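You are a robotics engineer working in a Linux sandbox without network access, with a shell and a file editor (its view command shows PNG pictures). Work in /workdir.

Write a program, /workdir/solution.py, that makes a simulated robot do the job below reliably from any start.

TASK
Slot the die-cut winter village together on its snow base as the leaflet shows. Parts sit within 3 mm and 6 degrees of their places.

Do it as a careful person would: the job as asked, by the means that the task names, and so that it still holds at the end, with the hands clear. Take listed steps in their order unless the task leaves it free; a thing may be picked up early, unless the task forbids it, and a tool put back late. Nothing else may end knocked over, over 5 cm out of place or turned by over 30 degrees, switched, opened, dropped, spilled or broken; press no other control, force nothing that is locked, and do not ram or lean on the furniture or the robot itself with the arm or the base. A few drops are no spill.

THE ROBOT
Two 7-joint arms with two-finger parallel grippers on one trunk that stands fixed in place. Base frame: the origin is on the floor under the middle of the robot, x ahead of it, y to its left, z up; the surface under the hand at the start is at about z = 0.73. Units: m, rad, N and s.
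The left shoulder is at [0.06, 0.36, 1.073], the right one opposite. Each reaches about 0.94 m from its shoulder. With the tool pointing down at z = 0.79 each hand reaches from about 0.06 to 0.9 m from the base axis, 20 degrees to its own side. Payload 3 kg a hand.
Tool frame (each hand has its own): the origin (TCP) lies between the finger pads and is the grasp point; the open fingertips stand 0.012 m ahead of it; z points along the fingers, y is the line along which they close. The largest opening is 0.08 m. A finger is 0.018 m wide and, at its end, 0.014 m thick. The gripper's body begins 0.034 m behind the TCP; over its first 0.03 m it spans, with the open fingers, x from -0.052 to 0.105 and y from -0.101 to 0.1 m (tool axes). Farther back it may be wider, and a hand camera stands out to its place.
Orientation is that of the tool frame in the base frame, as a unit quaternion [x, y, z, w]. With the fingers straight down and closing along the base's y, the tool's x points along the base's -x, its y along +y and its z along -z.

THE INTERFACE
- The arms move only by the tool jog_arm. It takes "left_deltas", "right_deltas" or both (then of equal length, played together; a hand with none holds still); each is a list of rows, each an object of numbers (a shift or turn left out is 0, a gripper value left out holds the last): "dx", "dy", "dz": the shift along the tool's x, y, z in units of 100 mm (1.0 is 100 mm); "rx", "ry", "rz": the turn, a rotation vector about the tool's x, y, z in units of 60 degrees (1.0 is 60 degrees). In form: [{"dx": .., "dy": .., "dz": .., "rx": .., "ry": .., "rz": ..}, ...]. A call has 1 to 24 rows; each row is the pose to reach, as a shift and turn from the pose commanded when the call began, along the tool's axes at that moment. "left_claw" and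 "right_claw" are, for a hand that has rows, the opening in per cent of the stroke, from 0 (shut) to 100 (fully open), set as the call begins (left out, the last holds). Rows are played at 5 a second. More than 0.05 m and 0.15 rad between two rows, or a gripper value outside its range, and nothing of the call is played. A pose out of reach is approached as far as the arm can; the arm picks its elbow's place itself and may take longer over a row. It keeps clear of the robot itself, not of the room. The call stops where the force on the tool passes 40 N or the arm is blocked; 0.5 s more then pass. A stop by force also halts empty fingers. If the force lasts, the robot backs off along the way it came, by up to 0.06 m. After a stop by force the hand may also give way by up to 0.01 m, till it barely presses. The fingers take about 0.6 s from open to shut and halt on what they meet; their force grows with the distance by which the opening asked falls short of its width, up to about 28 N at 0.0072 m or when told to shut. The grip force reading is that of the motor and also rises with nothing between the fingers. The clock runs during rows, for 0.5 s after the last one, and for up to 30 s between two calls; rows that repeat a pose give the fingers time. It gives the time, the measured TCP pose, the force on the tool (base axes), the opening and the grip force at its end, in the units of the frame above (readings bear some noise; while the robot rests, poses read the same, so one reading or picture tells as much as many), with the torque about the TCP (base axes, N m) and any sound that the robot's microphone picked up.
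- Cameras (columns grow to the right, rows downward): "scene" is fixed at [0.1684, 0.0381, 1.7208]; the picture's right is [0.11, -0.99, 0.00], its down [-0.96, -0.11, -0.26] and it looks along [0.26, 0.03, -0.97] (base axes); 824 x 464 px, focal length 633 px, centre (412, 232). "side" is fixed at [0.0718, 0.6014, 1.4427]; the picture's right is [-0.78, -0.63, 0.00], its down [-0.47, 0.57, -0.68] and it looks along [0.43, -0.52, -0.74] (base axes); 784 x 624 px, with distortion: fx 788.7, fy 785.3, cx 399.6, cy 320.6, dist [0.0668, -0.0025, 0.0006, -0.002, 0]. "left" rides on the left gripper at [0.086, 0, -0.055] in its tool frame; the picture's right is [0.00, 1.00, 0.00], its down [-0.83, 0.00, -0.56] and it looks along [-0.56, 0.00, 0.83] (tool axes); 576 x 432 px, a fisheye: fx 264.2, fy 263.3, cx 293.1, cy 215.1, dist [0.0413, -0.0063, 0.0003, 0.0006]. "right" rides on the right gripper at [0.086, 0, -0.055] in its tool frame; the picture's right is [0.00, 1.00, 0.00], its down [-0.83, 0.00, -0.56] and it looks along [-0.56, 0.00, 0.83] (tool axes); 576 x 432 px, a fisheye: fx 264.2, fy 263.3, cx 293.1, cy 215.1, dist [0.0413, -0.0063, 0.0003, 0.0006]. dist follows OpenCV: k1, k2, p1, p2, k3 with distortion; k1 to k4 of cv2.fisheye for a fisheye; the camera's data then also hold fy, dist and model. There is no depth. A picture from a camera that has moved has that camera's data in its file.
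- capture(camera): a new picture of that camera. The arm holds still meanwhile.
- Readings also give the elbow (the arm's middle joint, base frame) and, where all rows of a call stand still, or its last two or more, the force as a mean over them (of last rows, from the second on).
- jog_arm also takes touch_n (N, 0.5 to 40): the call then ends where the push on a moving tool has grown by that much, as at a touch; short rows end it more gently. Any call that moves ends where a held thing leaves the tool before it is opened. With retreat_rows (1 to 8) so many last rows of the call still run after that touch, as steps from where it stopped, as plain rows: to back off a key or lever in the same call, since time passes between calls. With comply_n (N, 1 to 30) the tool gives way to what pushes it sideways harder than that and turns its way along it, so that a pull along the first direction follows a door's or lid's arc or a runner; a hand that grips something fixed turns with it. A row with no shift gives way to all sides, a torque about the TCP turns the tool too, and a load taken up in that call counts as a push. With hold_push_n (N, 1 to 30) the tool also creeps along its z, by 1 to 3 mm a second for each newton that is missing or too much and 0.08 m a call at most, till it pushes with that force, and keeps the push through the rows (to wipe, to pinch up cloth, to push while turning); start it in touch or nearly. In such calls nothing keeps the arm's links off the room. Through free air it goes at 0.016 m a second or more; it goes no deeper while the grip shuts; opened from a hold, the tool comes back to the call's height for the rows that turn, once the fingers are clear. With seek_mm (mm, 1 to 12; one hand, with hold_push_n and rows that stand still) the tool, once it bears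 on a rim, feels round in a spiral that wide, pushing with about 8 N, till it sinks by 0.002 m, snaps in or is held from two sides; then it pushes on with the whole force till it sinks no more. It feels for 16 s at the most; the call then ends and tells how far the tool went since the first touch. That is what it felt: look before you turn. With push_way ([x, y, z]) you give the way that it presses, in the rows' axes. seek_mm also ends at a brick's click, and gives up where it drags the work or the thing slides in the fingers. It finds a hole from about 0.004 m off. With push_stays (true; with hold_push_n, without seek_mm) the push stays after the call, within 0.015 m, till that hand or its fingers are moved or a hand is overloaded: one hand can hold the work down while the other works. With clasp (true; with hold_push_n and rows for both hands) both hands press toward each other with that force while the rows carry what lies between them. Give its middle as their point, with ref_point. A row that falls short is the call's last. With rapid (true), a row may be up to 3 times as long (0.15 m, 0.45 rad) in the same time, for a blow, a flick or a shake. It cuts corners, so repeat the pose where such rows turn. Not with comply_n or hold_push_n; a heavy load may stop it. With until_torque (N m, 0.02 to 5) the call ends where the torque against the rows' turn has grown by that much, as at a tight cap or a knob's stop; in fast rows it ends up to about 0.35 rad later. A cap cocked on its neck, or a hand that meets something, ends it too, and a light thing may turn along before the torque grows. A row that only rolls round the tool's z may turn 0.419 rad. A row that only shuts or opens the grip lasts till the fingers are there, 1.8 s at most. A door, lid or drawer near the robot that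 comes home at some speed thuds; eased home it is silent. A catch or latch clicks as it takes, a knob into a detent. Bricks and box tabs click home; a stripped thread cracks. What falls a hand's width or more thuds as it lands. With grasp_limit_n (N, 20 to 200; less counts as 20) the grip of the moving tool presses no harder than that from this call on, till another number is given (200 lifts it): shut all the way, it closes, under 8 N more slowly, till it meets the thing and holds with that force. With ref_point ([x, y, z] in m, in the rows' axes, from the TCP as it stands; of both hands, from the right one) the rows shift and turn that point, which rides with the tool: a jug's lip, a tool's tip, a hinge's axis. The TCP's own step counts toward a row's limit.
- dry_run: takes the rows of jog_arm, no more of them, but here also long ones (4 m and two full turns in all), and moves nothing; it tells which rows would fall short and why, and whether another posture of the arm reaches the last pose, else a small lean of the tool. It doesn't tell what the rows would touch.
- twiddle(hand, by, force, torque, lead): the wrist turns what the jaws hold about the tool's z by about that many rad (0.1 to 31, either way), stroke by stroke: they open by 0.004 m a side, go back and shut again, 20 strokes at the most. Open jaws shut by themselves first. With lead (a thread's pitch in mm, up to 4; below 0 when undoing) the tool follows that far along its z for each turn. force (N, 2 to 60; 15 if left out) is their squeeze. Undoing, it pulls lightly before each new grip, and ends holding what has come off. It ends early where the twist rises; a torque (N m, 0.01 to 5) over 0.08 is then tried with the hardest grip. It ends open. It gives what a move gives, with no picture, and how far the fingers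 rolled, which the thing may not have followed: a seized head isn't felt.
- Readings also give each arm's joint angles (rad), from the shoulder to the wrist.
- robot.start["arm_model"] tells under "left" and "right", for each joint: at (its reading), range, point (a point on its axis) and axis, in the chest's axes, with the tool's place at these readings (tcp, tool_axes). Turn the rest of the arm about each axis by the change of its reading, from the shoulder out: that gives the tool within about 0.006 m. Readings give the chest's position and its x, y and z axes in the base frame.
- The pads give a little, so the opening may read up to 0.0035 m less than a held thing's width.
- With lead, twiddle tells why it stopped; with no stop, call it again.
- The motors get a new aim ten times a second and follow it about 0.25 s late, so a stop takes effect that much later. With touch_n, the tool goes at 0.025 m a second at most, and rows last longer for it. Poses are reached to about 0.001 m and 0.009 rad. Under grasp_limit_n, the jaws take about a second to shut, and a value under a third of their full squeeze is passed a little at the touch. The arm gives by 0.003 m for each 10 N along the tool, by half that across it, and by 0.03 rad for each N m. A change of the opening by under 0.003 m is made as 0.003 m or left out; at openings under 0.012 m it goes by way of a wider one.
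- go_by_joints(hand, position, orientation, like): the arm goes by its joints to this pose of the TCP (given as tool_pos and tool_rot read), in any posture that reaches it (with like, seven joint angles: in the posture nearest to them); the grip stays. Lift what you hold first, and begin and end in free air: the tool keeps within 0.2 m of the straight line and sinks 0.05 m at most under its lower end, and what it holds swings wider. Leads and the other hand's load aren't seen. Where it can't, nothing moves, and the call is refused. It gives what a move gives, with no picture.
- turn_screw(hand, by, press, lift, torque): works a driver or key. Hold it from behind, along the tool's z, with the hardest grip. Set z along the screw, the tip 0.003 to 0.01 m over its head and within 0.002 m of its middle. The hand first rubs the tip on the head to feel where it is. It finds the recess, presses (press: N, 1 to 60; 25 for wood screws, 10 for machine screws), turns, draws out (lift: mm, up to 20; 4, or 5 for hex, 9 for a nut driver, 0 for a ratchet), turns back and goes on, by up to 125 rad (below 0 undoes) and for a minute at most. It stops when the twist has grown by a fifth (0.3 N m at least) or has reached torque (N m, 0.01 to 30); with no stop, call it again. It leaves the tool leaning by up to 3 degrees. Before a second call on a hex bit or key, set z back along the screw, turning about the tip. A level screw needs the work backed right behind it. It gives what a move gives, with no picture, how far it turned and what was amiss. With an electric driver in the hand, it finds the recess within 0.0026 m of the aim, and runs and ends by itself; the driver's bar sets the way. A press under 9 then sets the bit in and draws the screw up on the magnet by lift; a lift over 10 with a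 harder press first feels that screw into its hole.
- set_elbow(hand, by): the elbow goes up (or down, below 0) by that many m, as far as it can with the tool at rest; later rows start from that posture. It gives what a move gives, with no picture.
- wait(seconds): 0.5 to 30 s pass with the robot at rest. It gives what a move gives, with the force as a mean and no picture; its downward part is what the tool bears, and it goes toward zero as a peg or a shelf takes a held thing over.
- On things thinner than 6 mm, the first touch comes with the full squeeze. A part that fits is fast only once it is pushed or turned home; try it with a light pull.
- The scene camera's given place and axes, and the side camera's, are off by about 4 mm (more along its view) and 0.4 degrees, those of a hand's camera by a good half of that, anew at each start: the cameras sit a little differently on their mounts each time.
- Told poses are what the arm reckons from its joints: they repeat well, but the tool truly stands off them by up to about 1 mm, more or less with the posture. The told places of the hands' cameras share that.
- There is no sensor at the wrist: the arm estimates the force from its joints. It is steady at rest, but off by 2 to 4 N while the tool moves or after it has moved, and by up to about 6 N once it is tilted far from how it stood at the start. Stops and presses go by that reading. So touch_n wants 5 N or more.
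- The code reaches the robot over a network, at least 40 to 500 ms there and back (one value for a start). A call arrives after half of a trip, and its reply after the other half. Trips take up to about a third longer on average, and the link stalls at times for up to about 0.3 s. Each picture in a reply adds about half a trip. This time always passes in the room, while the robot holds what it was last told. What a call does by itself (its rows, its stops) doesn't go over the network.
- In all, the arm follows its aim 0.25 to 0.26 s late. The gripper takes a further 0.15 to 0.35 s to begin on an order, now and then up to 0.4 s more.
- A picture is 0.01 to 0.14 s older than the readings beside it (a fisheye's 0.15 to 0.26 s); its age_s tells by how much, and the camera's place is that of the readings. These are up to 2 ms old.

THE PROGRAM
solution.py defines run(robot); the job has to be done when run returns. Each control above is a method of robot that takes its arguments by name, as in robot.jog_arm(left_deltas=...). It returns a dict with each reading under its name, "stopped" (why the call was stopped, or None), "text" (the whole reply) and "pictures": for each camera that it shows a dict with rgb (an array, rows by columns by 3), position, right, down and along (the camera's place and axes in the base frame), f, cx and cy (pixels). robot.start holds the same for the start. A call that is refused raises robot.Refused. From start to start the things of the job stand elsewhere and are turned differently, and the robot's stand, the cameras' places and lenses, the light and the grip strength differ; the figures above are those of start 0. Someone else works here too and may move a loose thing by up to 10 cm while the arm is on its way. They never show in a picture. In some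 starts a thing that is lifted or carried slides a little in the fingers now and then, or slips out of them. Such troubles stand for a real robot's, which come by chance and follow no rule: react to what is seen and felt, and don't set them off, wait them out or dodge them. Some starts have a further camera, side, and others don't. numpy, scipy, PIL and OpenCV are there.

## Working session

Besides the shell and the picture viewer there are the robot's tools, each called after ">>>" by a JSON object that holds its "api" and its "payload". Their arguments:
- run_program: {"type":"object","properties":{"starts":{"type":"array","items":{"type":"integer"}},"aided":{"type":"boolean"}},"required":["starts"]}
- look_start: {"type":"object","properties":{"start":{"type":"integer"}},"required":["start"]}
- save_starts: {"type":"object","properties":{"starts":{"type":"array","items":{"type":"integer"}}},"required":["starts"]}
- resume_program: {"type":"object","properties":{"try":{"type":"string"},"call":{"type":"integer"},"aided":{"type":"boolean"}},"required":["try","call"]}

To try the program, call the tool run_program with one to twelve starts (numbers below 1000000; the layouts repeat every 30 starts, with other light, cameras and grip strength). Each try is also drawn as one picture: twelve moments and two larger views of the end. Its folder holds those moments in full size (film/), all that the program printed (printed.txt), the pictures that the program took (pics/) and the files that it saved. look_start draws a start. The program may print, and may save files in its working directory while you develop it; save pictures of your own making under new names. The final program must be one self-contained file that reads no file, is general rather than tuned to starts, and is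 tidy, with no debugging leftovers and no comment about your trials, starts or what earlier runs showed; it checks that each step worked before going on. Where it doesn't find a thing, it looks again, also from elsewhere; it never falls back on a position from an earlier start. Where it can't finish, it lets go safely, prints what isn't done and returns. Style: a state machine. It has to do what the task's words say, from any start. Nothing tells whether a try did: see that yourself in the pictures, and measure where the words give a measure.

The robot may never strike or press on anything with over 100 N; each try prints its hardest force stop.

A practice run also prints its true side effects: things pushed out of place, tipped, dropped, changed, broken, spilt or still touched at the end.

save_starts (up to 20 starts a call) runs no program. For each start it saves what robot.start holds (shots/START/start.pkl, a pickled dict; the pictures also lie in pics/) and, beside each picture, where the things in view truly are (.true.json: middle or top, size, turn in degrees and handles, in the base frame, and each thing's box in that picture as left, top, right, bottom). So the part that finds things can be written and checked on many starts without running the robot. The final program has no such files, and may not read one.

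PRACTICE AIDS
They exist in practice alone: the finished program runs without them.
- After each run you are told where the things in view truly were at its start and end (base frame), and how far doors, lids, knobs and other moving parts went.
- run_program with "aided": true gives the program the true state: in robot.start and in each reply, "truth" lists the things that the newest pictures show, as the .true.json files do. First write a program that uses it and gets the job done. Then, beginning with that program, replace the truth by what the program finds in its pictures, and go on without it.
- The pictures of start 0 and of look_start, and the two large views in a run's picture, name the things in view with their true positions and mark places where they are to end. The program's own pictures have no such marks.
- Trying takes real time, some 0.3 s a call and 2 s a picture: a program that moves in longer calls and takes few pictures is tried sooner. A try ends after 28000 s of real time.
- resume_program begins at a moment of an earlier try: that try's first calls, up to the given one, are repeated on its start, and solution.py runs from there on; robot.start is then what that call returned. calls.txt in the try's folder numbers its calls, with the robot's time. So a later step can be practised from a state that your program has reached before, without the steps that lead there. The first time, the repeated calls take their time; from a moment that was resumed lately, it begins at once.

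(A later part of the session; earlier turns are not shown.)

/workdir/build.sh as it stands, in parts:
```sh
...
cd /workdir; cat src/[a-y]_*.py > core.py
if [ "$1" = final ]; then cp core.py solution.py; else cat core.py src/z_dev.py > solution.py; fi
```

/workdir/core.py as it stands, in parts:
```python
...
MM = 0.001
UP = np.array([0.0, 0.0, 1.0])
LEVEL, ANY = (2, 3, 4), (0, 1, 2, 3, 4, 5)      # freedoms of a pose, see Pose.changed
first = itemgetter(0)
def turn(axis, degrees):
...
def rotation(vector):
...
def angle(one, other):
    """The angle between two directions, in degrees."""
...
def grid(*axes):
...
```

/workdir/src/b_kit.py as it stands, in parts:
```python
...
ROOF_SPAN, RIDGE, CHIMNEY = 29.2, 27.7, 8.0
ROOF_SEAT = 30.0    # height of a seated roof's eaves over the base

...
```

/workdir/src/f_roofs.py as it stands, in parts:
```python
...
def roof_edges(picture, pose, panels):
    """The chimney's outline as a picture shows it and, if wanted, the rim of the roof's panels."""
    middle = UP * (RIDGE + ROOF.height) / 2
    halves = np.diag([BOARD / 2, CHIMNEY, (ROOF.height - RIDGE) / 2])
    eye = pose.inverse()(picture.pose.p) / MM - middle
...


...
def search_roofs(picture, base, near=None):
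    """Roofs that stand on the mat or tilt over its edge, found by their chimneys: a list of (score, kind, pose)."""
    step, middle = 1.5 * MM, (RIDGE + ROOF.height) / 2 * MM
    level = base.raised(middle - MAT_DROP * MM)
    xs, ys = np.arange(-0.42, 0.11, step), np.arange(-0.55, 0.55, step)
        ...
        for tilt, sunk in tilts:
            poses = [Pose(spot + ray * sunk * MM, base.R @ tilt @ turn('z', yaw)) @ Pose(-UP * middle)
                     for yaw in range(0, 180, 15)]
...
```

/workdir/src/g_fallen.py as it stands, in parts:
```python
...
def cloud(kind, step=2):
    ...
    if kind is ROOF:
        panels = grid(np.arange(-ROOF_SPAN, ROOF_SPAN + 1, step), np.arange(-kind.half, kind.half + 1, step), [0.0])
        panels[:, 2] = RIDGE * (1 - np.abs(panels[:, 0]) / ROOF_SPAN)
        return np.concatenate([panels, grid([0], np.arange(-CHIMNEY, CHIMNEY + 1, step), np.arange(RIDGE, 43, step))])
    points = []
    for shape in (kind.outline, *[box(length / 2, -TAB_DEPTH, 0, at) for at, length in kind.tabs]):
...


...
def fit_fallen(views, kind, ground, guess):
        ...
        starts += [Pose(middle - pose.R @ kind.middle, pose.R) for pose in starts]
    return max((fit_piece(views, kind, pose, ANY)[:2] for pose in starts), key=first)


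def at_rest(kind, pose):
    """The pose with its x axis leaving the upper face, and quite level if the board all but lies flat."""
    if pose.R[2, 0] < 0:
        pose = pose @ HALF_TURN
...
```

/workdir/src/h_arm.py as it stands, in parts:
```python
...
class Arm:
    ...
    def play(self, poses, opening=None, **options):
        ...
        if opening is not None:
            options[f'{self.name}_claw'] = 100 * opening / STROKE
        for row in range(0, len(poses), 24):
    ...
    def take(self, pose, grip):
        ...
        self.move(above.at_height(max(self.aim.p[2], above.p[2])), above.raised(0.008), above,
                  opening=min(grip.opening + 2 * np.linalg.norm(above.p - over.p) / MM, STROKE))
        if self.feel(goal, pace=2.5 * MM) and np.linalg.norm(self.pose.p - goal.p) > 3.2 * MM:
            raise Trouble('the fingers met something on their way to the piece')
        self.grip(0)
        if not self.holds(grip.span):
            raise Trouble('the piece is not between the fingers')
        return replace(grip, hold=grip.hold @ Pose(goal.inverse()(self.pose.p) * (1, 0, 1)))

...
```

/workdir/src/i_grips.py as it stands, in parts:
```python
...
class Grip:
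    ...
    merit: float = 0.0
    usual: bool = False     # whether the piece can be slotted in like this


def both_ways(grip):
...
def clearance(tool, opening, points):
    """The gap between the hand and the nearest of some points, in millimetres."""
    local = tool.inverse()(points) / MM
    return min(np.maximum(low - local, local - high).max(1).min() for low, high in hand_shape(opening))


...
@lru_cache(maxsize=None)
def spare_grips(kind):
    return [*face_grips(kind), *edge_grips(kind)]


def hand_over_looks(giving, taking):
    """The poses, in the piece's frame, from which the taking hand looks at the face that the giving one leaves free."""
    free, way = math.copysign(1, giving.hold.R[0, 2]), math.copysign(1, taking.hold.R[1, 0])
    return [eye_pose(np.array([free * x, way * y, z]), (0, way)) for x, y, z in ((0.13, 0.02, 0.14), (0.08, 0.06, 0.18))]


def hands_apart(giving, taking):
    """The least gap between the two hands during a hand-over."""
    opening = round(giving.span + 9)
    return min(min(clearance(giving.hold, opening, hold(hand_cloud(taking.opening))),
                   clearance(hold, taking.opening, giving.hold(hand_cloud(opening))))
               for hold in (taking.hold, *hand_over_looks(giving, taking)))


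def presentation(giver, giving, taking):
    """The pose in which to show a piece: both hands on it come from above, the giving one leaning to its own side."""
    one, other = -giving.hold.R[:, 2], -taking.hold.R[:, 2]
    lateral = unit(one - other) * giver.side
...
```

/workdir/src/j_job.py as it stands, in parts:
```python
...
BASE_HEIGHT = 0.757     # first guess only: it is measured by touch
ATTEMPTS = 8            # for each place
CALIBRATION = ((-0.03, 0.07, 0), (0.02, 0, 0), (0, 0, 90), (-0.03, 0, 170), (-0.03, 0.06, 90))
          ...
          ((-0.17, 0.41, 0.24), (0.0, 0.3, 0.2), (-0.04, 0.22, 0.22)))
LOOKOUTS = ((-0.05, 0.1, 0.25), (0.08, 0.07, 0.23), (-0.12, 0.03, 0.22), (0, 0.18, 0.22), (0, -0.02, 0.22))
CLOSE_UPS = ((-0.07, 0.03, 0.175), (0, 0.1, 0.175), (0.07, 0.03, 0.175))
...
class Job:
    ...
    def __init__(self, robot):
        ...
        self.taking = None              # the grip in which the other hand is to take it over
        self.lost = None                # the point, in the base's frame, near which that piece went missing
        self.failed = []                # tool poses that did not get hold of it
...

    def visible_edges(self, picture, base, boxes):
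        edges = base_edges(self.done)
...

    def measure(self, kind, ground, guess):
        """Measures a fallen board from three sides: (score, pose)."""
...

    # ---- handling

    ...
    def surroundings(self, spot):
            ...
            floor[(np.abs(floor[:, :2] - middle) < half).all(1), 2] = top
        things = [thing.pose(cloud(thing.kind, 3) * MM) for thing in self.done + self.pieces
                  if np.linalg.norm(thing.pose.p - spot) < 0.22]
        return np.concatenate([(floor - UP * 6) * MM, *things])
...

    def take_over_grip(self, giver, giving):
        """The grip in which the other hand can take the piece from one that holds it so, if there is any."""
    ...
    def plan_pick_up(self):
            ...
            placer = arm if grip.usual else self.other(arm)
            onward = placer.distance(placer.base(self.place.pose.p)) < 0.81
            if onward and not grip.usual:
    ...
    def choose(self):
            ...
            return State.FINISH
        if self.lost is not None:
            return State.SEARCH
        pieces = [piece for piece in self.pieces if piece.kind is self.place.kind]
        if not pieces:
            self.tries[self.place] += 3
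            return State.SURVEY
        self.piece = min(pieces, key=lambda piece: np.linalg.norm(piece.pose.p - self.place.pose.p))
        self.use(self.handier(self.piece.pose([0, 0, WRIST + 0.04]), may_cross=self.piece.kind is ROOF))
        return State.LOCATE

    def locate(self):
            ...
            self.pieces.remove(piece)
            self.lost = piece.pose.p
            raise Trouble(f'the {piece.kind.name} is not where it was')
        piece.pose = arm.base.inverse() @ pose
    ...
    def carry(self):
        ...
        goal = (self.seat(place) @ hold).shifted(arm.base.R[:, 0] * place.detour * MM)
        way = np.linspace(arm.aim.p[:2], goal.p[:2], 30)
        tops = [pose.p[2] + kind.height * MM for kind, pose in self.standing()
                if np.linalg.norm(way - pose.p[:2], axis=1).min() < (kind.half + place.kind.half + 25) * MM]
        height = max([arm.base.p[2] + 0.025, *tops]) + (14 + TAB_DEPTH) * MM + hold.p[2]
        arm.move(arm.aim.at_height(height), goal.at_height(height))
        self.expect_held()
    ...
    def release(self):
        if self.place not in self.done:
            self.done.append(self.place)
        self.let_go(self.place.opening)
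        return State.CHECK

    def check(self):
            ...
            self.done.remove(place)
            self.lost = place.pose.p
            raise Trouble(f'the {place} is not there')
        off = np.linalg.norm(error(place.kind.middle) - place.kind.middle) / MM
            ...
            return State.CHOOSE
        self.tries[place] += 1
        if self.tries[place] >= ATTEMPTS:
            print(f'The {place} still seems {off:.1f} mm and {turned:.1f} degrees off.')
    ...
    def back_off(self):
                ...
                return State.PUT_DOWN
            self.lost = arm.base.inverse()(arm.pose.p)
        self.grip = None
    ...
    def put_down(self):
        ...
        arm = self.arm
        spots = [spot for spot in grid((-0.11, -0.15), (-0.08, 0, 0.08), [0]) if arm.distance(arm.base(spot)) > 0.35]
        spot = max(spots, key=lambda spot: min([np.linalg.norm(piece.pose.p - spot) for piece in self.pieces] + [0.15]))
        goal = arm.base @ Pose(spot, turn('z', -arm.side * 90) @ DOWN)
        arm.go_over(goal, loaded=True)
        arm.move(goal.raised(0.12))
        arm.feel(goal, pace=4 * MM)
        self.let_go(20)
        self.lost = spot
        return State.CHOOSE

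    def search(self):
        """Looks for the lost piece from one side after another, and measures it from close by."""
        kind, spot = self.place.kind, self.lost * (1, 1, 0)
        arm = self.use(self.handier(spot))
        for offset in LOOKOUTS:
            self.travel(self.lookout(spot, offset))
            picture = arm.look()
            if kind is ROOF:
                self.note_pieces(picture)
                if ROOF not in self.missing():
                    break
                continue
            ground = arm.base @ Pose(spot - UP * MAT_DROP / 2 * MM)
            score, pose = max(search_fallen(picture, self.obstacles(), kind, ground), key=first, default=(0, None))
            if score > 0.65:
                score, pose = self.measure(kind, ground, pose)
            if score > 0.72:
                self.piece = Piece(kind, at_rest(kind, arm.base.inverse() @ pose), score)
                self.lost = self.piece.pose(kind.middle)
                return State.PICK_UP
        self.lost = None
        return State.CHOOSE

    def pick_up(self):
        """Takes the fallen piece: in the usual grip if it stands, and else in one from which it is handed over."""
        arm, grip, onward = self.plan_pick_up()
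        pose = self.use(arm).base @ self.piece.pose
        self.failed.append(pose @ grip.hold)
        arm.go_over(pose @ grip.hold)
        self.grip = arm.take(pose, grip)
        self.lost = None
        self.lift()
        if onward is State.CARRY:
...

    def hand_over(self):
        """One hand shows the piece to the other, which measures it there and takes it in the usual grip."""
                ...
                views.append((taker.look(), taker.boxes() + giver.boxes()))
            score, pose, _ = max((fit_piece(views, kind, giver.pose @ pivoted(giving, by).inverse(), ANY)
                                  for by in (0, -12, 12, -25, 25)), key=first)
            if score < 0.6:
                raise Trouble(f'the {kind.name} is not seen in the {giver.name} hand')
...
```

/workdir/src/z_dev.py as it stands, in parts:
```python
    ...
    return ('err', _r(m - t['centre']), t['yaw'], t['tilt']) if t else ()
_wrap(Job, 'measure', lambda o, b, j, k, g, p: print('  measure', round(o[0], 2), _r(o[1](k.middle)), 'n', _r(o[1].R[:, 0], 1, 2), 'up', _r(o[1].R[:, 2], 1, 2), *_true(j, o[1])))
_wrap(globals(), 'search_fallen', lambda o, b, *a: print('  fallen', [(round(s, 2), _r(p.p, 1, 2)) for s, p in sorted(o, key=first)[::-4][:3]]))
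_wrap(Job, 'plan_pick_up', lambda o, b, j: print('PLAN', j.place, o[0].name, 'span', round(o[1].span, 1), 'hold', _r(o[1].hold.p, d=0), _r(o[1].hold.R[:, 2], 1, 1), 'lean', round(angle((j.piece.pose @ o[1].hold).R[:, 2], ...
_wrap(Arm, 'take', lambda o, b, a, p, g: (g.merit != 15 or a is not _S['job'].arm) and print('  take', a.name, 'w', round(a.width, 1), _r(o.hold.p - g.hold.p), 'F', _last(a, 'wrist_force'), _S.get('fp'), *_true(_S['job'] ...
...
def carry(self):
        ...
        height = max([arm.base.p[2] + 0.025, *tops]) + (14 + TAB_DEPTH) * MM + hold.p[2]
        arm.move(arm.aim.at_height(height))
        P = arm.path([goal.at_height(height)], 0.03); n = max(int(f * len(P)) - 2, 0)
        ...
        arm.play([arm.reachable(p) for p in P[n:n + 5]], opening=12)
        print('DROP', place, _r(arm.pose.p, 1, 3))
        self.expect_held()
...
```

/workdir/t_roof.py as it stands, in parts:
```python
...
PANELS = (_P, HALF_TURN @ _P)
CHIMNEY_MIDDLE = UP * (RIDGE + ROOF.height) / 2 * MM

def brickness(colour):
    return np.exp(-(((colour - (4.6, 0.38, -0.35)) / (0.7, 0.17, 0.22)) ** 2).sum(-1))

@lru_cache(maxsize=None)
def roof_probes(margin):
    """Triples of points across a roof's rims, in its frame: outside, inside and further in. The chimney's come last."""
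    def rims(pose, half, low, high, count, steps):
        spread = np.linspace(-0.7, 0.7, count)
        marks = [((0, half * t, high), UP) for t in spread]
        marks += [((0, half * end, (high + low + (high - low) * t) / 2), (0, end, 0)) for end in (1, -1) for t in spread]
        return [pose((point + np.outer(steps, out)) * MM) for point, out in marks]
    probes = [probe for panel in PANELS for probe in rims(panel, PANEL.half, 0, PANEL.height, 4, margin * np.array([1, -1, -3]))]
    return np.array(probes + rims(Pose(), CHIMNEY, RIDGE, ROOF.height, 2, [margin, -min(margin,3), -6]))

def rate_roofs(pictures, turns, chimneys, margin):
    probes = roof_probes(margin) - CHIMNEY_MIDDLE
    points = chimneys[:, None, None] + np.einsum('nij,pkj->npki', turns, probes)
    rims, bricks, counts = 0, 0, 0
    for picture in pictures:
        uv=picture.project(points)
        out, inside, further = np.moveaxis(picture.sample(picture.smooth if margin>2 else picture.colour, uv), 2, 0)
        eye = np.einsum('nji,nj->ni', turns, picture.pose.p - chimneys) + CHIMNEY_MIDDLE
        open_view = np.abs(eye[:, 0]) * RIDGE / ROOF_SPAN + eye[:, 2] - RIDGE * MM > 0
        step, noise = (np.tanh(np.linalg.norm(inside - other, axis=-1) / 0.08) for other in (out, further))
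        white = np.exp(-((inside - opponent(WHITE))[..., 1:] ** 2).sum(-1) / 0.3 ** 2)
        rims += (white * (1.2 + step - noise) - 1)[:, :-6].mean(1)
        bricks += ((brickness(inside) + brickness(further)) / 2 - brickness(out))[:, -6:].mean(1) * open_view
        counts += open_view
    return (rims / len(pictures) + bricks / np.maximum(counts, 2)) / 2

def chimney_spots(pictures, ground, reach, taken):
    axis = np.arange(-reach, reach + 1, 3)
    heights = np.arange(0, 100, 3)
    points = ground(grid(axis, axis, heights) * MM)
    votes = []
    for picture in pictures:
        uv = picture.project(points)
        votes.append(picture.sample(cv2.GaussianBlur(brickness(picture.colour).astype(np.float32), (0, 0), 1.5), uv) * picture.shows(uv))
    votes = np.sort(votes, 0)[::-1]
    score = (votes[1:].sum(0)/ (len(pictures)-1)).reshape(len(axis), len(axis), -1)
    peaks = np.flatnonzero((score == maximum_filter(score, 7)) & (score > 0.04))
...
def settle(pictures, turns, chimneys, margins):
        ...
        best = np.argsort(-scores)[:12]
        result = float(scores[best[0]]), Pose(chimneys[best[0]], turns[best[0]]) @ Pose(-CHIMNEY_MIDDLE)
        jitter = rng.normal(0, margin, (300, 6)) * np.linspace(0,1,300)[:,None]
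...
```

View /tmp/a.png

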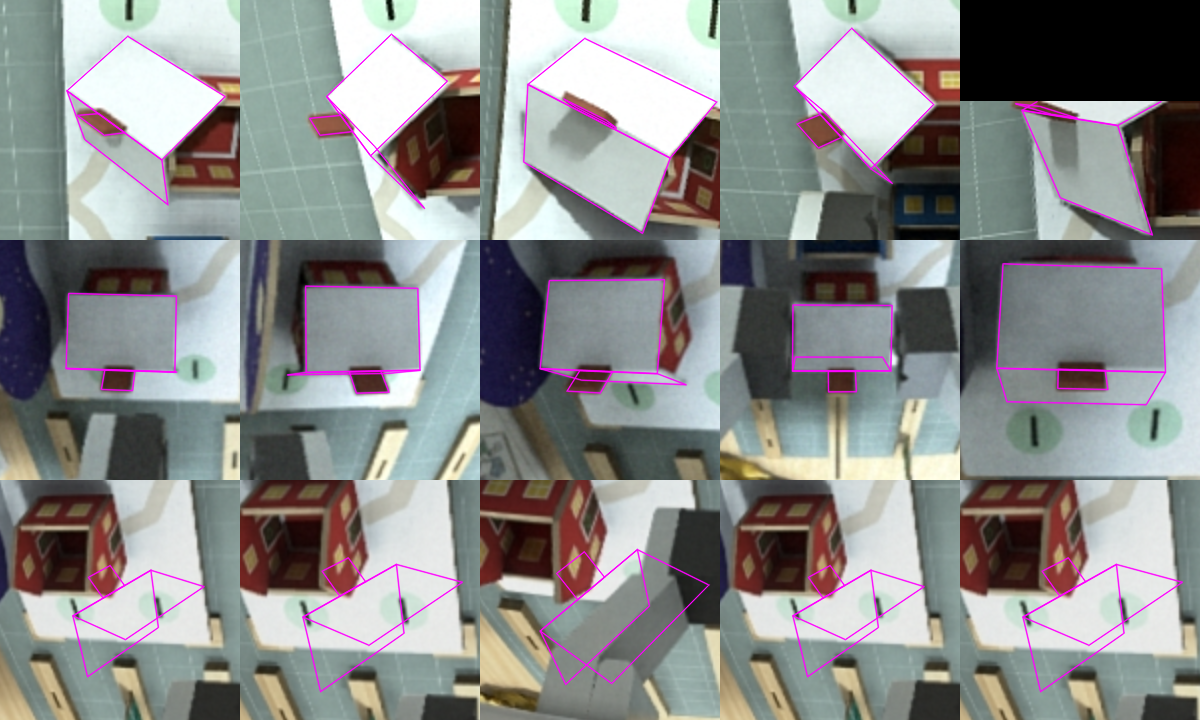

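```bash
cd /workdir && cp -r src src_022 && python - <<'E'
def sub(p,a,b,n=1):
    s=open(p).read();assert a in s,(p,a);open(p,'w').write(s.replace(a,b) if n==0 else s.replace(a,b,n))

# ---- kit
sub('src/b_kit.py','''ROOF_SEAT = 30.0 ''','''CHIMNEY_MIDDLE = UP * (RIDGE + ROOF.height) / 2 * MM
PANEL = Kind('roof panel', box(ROOF.half, 0, math.hypot(ROOF_SPAN, RIDGE)), WHITE, [])
PANELS = [Pose(UP * RIDGE * MM, turn('z', yaw) @ turn('y', angle(UP, (ROOF_SPAN, 0, -RIDGE)))) for yaw in (0, 180)]
ROOF_SEAT = 30.0 ''')
sub('src/f_roofs.py','''    middle = UP * (RIDGE + ROOF.height) / 2
''','''    middle = CHIMNEY_MIDDLE / MM
''')
sub('src/f_roofs.py','''    step, middle = 1.5 * MM, (RIDGE + ROOF.height) / 2 * MM
    level = base.raised(middle - MAT_DROP * MM)''','''    step = 1.5 * MM
    level = base.raised(CHIMNEY_MIDDLE[2] - MAT_DROP * MM)''')
sub('src/f_roofs.py','Pose(-UP * middle)','Pose(-CHIMNEY_MIDDLE)')

# ---- fallen
sub('src/g_fallen.py','''        panels = grid(np.arange(-ROOF_SPAN, ROOF_SPAN + 1, step), np.arange(-kind.half, kind.half + 1, step), [0.0])
        panels[:, 2] = RIDGE * (1 - np.abs(panels[:, 0]) / ROOF_SPAN)
        return np.concatenate([panels, grid([0], np.arange(-CHIMNEY, CHIMNEY + 1, step), np.arange(RIDGE, 43, step))])
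''','''        chimney = grid([0], np.linspace(-CHIMNEY, CHIMNEY, 7), np.linspace(RIDGE, kind.height, 7))
        return np.concatenate([chimney, *[panel(cloud(PANEL, step) * MM) / MM for panel in PANELS]])
''')
s=open('src/g_fallen.py').read()
s=s.replace('''

def at_rest(kind, pose):''','''

def brickness(colour):
    """How much a colour, as `opponent` gives it, looks like a chimney's."""
    return np.exp(-(((colour - (4.6, 0.38, -0.35)) / (0.7, 0.17, 0.22)) ** 2).sum(-1))


def rim_probes(pose, half, low, high, count, steps):
    """Rows of points that cross the three free rims of a plate, each `steps` millimetres outside its rim."""
    spread = np.linspace(-0.7, 0.7, count)
    marks = [((0, half * t, high), UP) for t in spread]
    marks += [((0, half * end, (high + low + (high - low) * t) / 2), (0, end, 0)) for end in (1, -1) for t in spread]
    return [pose((point + np.outer(steps, outward)) * MM) - CHIMNEY_MIDDLE for point, outward in marks]


def rate_roofs(pictures, turns, chimneys, margin):
    """Scores many poses of a roof at once: its panels must end at their rims, and its chimney must be of brick."""
    panels = [rim_probes(panel, PANEL.half, 0, PANEL.height, 4, np.array([1, -1, -3]) * margin) for panel in PANELS]
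    chimney = rim_probes(Pose(), CHIMNEY, RIDGE, ROOF.height, 2, (margin, -min(margin, 3), -6))
    points = chimneys[:, None] + np.einsum('nij,pkj->knpi', turns, np.concatenate([*panels, chimney]))[..., :]
    rims, bricks, views = 0, 0, 0
    for picture in pictures:
        colours = picture.sample(picture.smooth if margin > 2 else picture.colour, picture.project(points))
        outside, inside, further = colours[:, :, :-len(chimney)]
        step, noise = (np.tanh(np.linalg.norm(inside - other, axis=-1) / 0.08) for other in (outside, further))
        white = np.exp(-(inside[..., 1:] ** 2).sum(-1) / 0.09)
        rims += (white * (1.2 + step - noise) - 1).mean(1)
        x, _, z = np.einsum('nji,nj->in', turns, picture.pose.p - chimneys)
        unhidden = np.abs(x) * RIDGE / ROOF_SPAN + z > 0
        bricks += brickness(colours[:, :, -len(chimney):]).mean(2).T @ (-1, 0.5, 0.5) * unhidden
        views += unhidden
    return (2 + rims / len(pictures) + bricks / np.maximum(views, 2)) / 4


def settle_roof(pictures, turns, chimneys):
    """Breeds the best of many poses of a roof, scattering them less and less: (score, pose)."""
    random = np.random.default_rng(0)
    for margin in (5, 5, 4, 4, 3, 3, 2, 2, 1.5, 1.5, 1.5):
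        parents = np.resize(np.argsort(-rate_roofs(pictures, turns, chimneys, margin))[:12], 300)
        scatter = random.normal(0, margin, (300, 6)) * np.linspace(0, 1, 300)[:, None]
        turns = turns[parents] @ rotation(scatter[:, :3] / 35)
        chimneys = chimneys[parents] + scatter[:, 3:] * 0.6 * MM
    score = rate_roofs(pictures, turns[:1], chimneys[:1], 1.5)[0]
    return float(score), Pose(chimneys[0], turns[0]) @ Pose(-CHIMNEY_MIDDLE)


def search_fallen_roof(pictures, ground, reach, known):
    """Roofs in any attitude near a level pose, apart from some known points: a list of (score, pose)."""
    axis = np.arange(-reach, reach + 1, 3)
    points = ground(grid(axis, axis, np.arange(-6, 100, 3)) * MM)
    votes = []
    for picture in pictures:
        uv = picture.project(points)
        votes.append(picture.sample(cv2.GaussianBlur(brickness(picture.colour), (0, 0), 1.5), uv) * picture.shows(uv))
    score = np.sort(votes, 0)[:-1].sum(0).reshape(len(axis), len(axis), -1)
    peaks = np.flatnonzero((score > 0.08) & (score == maximum_filter(score, 7)))
    spots = [spot for spot in points[peaks[np.argsort(-score.flat[peaks])]]
             if np.linalg.norm(known - spot, axis=1).min() > 7 * MM]
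    turns = Rotation.random(2500, random_state=0).as_matrix()
    return [settle_roof([picture for picture in pictures if picture.shows(picture.project(spot))], turns,
                        np.tile(spot, (len(turns), 1))) for spot in spots[:12]]


def at_rest(kind, pose):''').replace("[..., :]\n","\n")
open('src/g_fallen.py','w').write(s)

# ---- arm
sub('src/h_arm.py',"= 100 * opening / STROKE","= 100 * min(opening / STROKE, 1)")
sub('src/h_arm.py',"opening=min(grip.opening + 2 * np.linalg.norm(above.p - over.p) / MM, STROKE))","opening=grip.opening + 2 * np.linalg.norm(above.p - over.p) / MM)")
sub('src/h_arm.py','''        self.grip(0)
        if not self.holds(grip.span):
            raise Trouble('the piece is not between the fingers')
        return replace(grip, hold=''','''        self.play([self.aim.at_height(max(self.aim.p[2], self.pose.p[2]))] * 5, opening=0)
        span = self.width + 1 if grip.rough else grip.span
        if not self.holds(span):
            raise Trouble('the piece is not between the fingers')
        return replace(grip, span=span, hold=''')

# ---- grips
sub('src/i_grips.py','''slotted in like this
''','''slotted in like this
    rough: bool = False     # whether the piece will shift as the fingers shut, so that its hold is not known
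''')
sub('src/i_grips.py','''    local = tool.inverse()(points) / MM
    return min(np.maximum(low - local, local - high).max(1).min() for low, high in hand_shape(opening))''','''    local = tool.inverse()(points) / MM
    local = local[local[:, 2] < 32]
    return min(np.maximum(low - local, local - high).max(1).min(initial=20) for low, high in hand_shape(opening))''')
sub('src/i_grips.py','''def spare_grips(kind):
    return [*face_grips(kind), *edge_grips(kind)]
''','''def spare_grips(kind):
    if kind is ROOF:
        return [replace(grip, hold=panel @ grip.hold) for panel in PANELS for grip in face_grips(PANEL)]
    return [*face_grips(kind), *edge_grips(kind)]


def rough_grips(kind, pose):
    """Grips from above across whatever part of a piece comes between the fingers, with the hand turned any way."""
    points = pose(cloud(kind) * MM)
    for yaw, lean, aside in itertools.product(range(0, 360, 15), range(-36, 37, 12), (0, -9, 9, -18, 18)):
        frame = Pose(pose(kind.middle), turn('z', yaw) @ DOWN @ turn('y', lean)) @ Pose([aside * MM, 0, 0])
        local = frame.inverse()(points) / MM
        band = local[np.abs(local[:, 0]) < 10]
        if len(band) > 20:
            depth = min(band[:, 2].max() + 2, band[:, 2].min() + 12)
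            across = band[band[:, 2] < depth + 2, 1]
            tips = frame @ Pose(np.array([0, (across.min() + across.max()) / 2, depth]) * MM)
            span, merit = np.ptp(across), -6 - abs(aside) / 6 - np.ptp(across) / 30
            if span < STROKE - 10:
                yield Grip(pose.inverse() @ tips @ Pose([0, 0, -FINGERTIP]), span, span + 9, merit, rough=True)
''')

# ---- job
p='src/j_job.py'
sub(p,"ATTEMPTS = 8            # for each place","ATTEMPTS = 15           # for each place")
sub(p,"LOOKOUTS = ((-0.05, 0.1, 0.25), (0.08, 0.07, 0.23), (-0.12, 0.03, 0.22), (0, 0.18, 0.22), (0, -0.02, 0.22))","AREAS = grid((-0.14, 0.04), (-0.1, 0.1, -0.3, 0.3), [0])\nLOOKOUTS = ((-0.07, 0.1, 0.24), (0.08, 0.09, 0.23), (0, 0.19, 0.22), (-0.13, 0.04, 0.21), (0, -0.02, 0.22))")
sub(p,"self.lost = None                # the point, in the base's frame, near which that piece went missing","self.lost = []                  # points, in the base's frame, near which to search for that piece")
sub(p,'''    def visible_edges(''','''    def occupied(self):
        """Points all over the base's rim and what is known to stand on or beside it, in the base's frame."""
        things = [thing.pose(cloud(thing.kind, 3) * MM) for thing in self.done + self.pieces]
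        return np.concatenate([base_edges(PLACES)[:, 0], *things])

    def visible_edges(''')
s=open(p).read()
i=s.index("    def measure(self");k=s.index("    # ---- handling")
s=s[:i]+'''    def sight(self, views, spot):
        """The likeliest sighting of the lost piece near a point: (score, pose)."""
        base, kind = self.arm.base, self.place.kind
        ground = base @ Pose(spot - UP * MAT_DROP / 2 * MM)
        if kind is ROOF:
            found = search_fallen_roof([picture for picture, _ in views], ground, 130, base(self.occupied()))
        else:
            found = search_fallen(*views[-1], kind, ground)
        return max(found, key=first, default=(0, None))

    def measure(self, guess):
        """Measures the fallen piece from three sides: (score, pose)."""
        arm, kind = self.arm, self.place.kind
        spot = arm.base.inverse()(guess(kind.middle)) * (1, 1, 0)
        views = []
        for offset in CLOSE_UPS:
            arm.move(self.lookout(spot, offset))
            views.append((arm.look(), self.obstacles()))
        if kind is ROOF:
            return max(self.sight(views, spot), fit_held(views, kind, [guess]), key=first)
        return fit_fallen(views, kind, arm.base @ Pose(spot - UP * MAT_DROP / 2 * MM), guess)

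'''+s[k:]
i=s.index("        things = [thing.pose(cloud(thing.kind, 3) * MM) for thing in self.done + self.pieces\n                  if np");k=s.index("    def take_over_grip")
s=s[:i]+'''        things = self.occupied()
        return np.concatenate([(floor - UP * 6) * MM, things[things[:, 2] > 0]])

    def pick_up_options(self):
        """The grips on the fallen piece that touch nothing else, each with an arm, the best first."""
        kind, pose = self.piece.kind, self.piece.pose
        points, own = self.surroundings(pose(kind.middle)), pose(cloud(kind) * MM)
        arms = (self.left, self.right)
        grips = [(grip, [arm]) for arm in arms for grip in both_ways(self.usual_grip(arm))]
        rated = []
        for grip, able in grips + [(grip, arms) for grip in (*spare_grips(kind), *rough_grips(kind, pose))]:
            tool = pose @ grip.hold
            lean = angle(tool.R[:, 2], -UP)
            if lean > 55:
                continue
            gap = min(clearance(tool, grip.opening, points), clearance(tool, grip.opening, own) + 1,
                      clearance(tool, grip.span / 2 if grip.rough else grip.span, points))
            repeats = sum(np.linalg.norm(tool.p - old.p) < 0.008 and angle(tool.R[:, 1], old.R[:, 1]) < 30
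                          for old in self.failed)
            for arm in able:
                distance = arm.distance(arm.base(tool.p))
                if gap > 0.8 and distance < 0.8:
                    flaws = lean / 15 + 20 * max(distance - 0.6, 0) + 4 * repeats
                    rated.append((grip.merit + min(gap, 5) - flaws, arm, grip))
        return [option[1:] for option in sorted(rated, key=first, reverse=True)]

'''+s[k:]
s=s.replace("onward = placer.distance(placer.base(self.place.pose.p)) < 0.81","onward = not grip.rough and placer.distance(placer.base(self.place.pose.p)) < 0.81")
s=s.replace('''        if self.lost is not None:
            return State.SEARCH
        pieces = [piece for piece in self.pieces if piece.kind is self.place.kind]
        if not pieces:
            self.tries[self.place] += 3
            return State.SURVEY
''','''        pieces = [piece for piece in self.pieces if piece.kind is self.place.kind]
        if not pieces and not self.lost:
            self.tries[self.place] += ATTEMPTS // 2
            self.lost = list(AREAS)
        if self.lost:
            return State.SEARCH
''')
s=s.replace("            self.lost = piece.pose.p\n","            self.lost = [piece.pose.p]\n")
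s=s.replace("            self.lost = place.pose.p\n","            self.lost = [place.pose.p]\n")
s=s.replace("self.lost = arm.base.inverse()(arm.pose.p)","self.lost = [arm.base.inverse()(arm.pose.p)]")
s=s.replace('''        way = np.linspace(arm.aim.p[:2], goal.p[:2], 30)
        tops = [pose.p[2] + kind.height * MM for kind, pose in self.standing()
                if np.linalg.norm(way - pose.p[:2], axis=1).min() < (kind.half + place.kind.half + 25) * MM]
        height = max([arm.base.p[2] + 0.025, *tops]) + (14 + TAB_DEPTH) * MM + hold.p[2]
''','''        if angle(arm.aim.R[:, 0], goal.R[:, 0]) > 130:
            arm.go_over(goal, loaded=True)
        points, way = arm.base(self.occupied()), np.linspace(arm.aim.p[:2], goal.p[:2], 60)
        near = np.linalg.norm(points[:, None, :2] - way, axis=2).min(1) < (place.kind.half + 16) * MM
        height = points[near, 2].max(initial=arm.base.p[2] + 0.025) + (14 + TAB_DEPTH) * MM + hold.p[2]
''')
s=s.replace('''            self.done.append(self.place)
        self.let_go''','''            self.done.append(self.place)
        self.lost, self.failed = [], []
        self.let_go''')
s=s.replace('''        self.tries[place] += 1
        if self.tries[place] >= ATTEMPTS:''','''        self.tries[place] += 2
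        if self.tries[place] >= ATTEMPTS:''')
s=s.replace('''        spots = [spot for spot in grid((-0.11, -0.15), (-0.08, 0, 0.08), [0]) if arm.distance(arm.base(spot)) > 0.35]
''','''        spots = [spot for spot in grid([-0.135], np.linspace(-0.08, 0.08, 5), [0]) if arm.distance(arm.base(spot)) > 0.35]
''')
s=s.replace('''        goal = arm.base @ Pose(spot, turn('z', -arm.side * 90) @ DOWN)
        arm.go_over(goal, loaded=True)
        arm.move(goal.raised(0.12))
        arm.feel(goal, pace=4 * MM)
        self.let_go(20)
        self.lost = spot
''','''        goal = arm.base @ Pose(spot, DOWN)
        arm.go_over(goal, loaded=True)
        arm.move(goal.raised(0.12))
        arm.feel(goal, pace=4 * MM)
        self.lost = [spot]
        self.let_go(20)
''')
i=s.index("    def search(self):");k=s.index("    def hand_over(self):")
s=s[:i]+'''    def search(self):
        """Looks for the lost piece from one side after another, and measures it from close by."""
        kind, spot = self.place.kind, self.lost[0] * (1, 1, 0)
        arm = self.use(self.handier(spot))
        views = []
        for offset in LOOKOUTS:
            self.travel(self.lookout(spot, offset))
            views.append((arm.look(), self.obstacles()))
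            score, pose = self.sight(views, spot)
            if score > 0.65:
                score, pose = self.measure(pose)
            if score > 0.72:
                self.piece = Piece(kind, at_rest(kind, arm.base.inverse() @ pose), score)
                self.lost = [self.piece.pose(kind.middle)]
                return State.PICK_UP
        del self.lost[0]
        return State.CHOOSE

    def pick_up(self):
        """Takes the fallen piece in the best grip that there is room for."""
        arm, grip, onward = self.plan_pick_up()
        self.failed.append(self.piece.pose @ grip.hold)
        pose = self.use(arm).base @ self.piece.pose
        arm.go_over(pose @ grip.hold)
        self.grip = arm.take(pose, grip)
        self.lift()
        if onward is State.CARRY:
            self.grip = camera_ahead(self.grip)
            arm.go_over(self.seat(self.place) @ self.grip.hold, loaded=True)
        return onward

'''+s[k:]
s=s.replace('''            score, pose, _ = max((fit_piece(views, kind, giver.pose @ pivoted(giving, by).inverse(), ANY)
                                  for by in (0, -12, 12, -25, 25)), key=first)
''','''            guesses = [giver.pose @ pivoted(giving, by).inverse() for by in (0, -12, 12, -25, 25)]
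            score, pose = fit_held(views, kind, guesses)
''')
s=s.replace("fit_held","refine")
open(p,'w').write(s)
sub('src/g_fallen.py','''    return max((fit_piece(views, kind, pose, ANY)[:2] for pose in starts), key=first)
''','''    return refine(views, kind, starts)
''')
sub('src/g_fallen.py','''def at_rest(kind, pose):''','''def refine(views, kind, guesses):
    """The best fit of a piece, free to move any way, that starts from one of some poses: (score, pose)."""
    if kind is ROOF:
        return settle_roof([picture for picture, _ in views], np.array([pose.R for pose in guesses]),
                           np.array([pose(CHIMNEY_MIDDLE) for pose in guesses]))
    return max((fit_piece(views, kind, pose, ANY)[:2] for pose in guesses), key=first)


def at_rest(kind, pose):''')

# ---- dev
p='src/z_dev.py'
sub(p,"_wrap(Job, 'measure', lambda o, b, j, k, g, p: print('  measure', round(o[0], 2), _r(o[1](k.middle)),","_wrap(Job, 'measure', lambda o, b, j, p: print('  measure', round(o[0], 2), _r(o[1](j.place.kind.middle), d=0),")
s=open(p).read()
i=s.index("_wrap(globals(), 'search_fallen'");k=s.index("\n",i)
s=s[:i]+"_wrap(Job, 'sight', lambda o, b, *a: o[0] < .75 and print('  sight', round(o[0], 2), o[1] and _r(o[1].p, 1, 2)))\n_wrap(globals(), 'refine', lambda o, b, *a: _S.update(fp=round(o[0], 2)))"+s[k:]
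s=s.replace("else o[2].name),","else o[2].name, 'ROUGH' * o[1].rough),")
i=s.index("        way = np.linspace(arm.aim.p[:2], goal.p[:2], 30)");k=s.index("        arm.move(arm.aim.at_height(height))")
s=s[:i]+'''        points, way = arm.base(self.occupied()), np.linspace(arm.aim.p[:2], goal.p[:2], 60)
        near = np.linalg.norm(points[:, None, :2] - way, axis=2).min(1) < (place.kind.half + 16) * MM
        height = points[near, 2].max(initial=arm.base.p[2] + 0.025) + (14 + TAB_DEPTH) * MM + hold.p[2]
'''+s[k:]
s=s.replace("print('DROP', place,","print('DROP', k, place,")
open(p,'w').write(s)
E
./build.sh; python t_plan.py runs/022_start0/plan091.pkl runs/022_start16/plan114.pkl runs/022_start3/plan{179,197,214,259}.pkl runs/022_start27/plan228.pkl
```

```text
snowman at (-38, -106) 24 right PUT_DOWN 23.69494412091405 [ 3. 10. 24.] [-0.4 -0.9 -0.1] lean 12 gap 1.9
red side at (4, 70.5) 2 left PUT_DOWN 41.0 [12.  0. 18.] [-0.9  0.   0.4] lean 24 gap 1.3
blue side at (4, -25.5) 46 left HAND_OVER 41.0 [11.  0. 16.] [-1.   0.   0.2] lean 12 gap 2.8
blue side at (4, -25.5) 202 left HAND_OVER 24 [ 10.   0. -11.] [-0.5  0.   0.9] lean 44 gap 7.0
blue side at (4, -25.5) 112 left PUT_DOWN 40.5 [ 5.  5. 12.] [-1.   0.2  0. ] lean 2 gap 1.5
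blue side at (4, -25.5) 334 left HAND_OVER 24 [ 11.   0. -10.] [-1.   0.  -0.2] lean 12 gap 3.3
red gable at (26.5, 48) 86 right HAND_OVER 24 [12.  0. -6.] [-0.8  0.   0.6] lean 36 gap 3.0
```

```bash
cd /workdir && ls && wc -l src/*.py && cat build.sh
```

```text
an_slip.py
build.sh
bundle.py
cal007.pkl
calfit.py
core.py
exp_head.py
fit_004_start0.pkl
fit_004_start3.pkl
lg.py
lib.py
off.py
pics
rep.py
roofs.pkl
runs
shots
solution.py
src
src_016
src_022
start0
t_cal.py
t_col.py
t_fall.py
t_ik.py
t_parts.py
t_plan.py
t_post.py
t_r2.py
t_r3.py
t_r4.py
t_reach.py
t_roof.py
t_roof0.py
t_roof1.py
t_roof2.py
t_roofs30.py
t_scene.py
t_sweep.py
t_tex.py
t_track.py
t_wall.py
t_why.py
tex.pkl
util_montage.py
v
v.sh
x_post.py
x_seek.py
x_star.py
   95 src/a_head.py
  153 src/b_kit.py
   67 src/c_picture.py
  118 src/d_base.py
  138 src/e_pieces.py
   93 src/f_roofs.py
  175 src/g_fallen.py
  193 src/h_arm.py
  128 src/i_grips.py
  607 src/j_job.py
   97 src/z_dev.py
 1864 total
#!/bin/bash
cd /workdir; cat src/[a-y]_*.py > core.py
if [ "$1" = final ]; then cp core.py solution.py; else cat core.py src/z_dev.py > solution.py; fi
```

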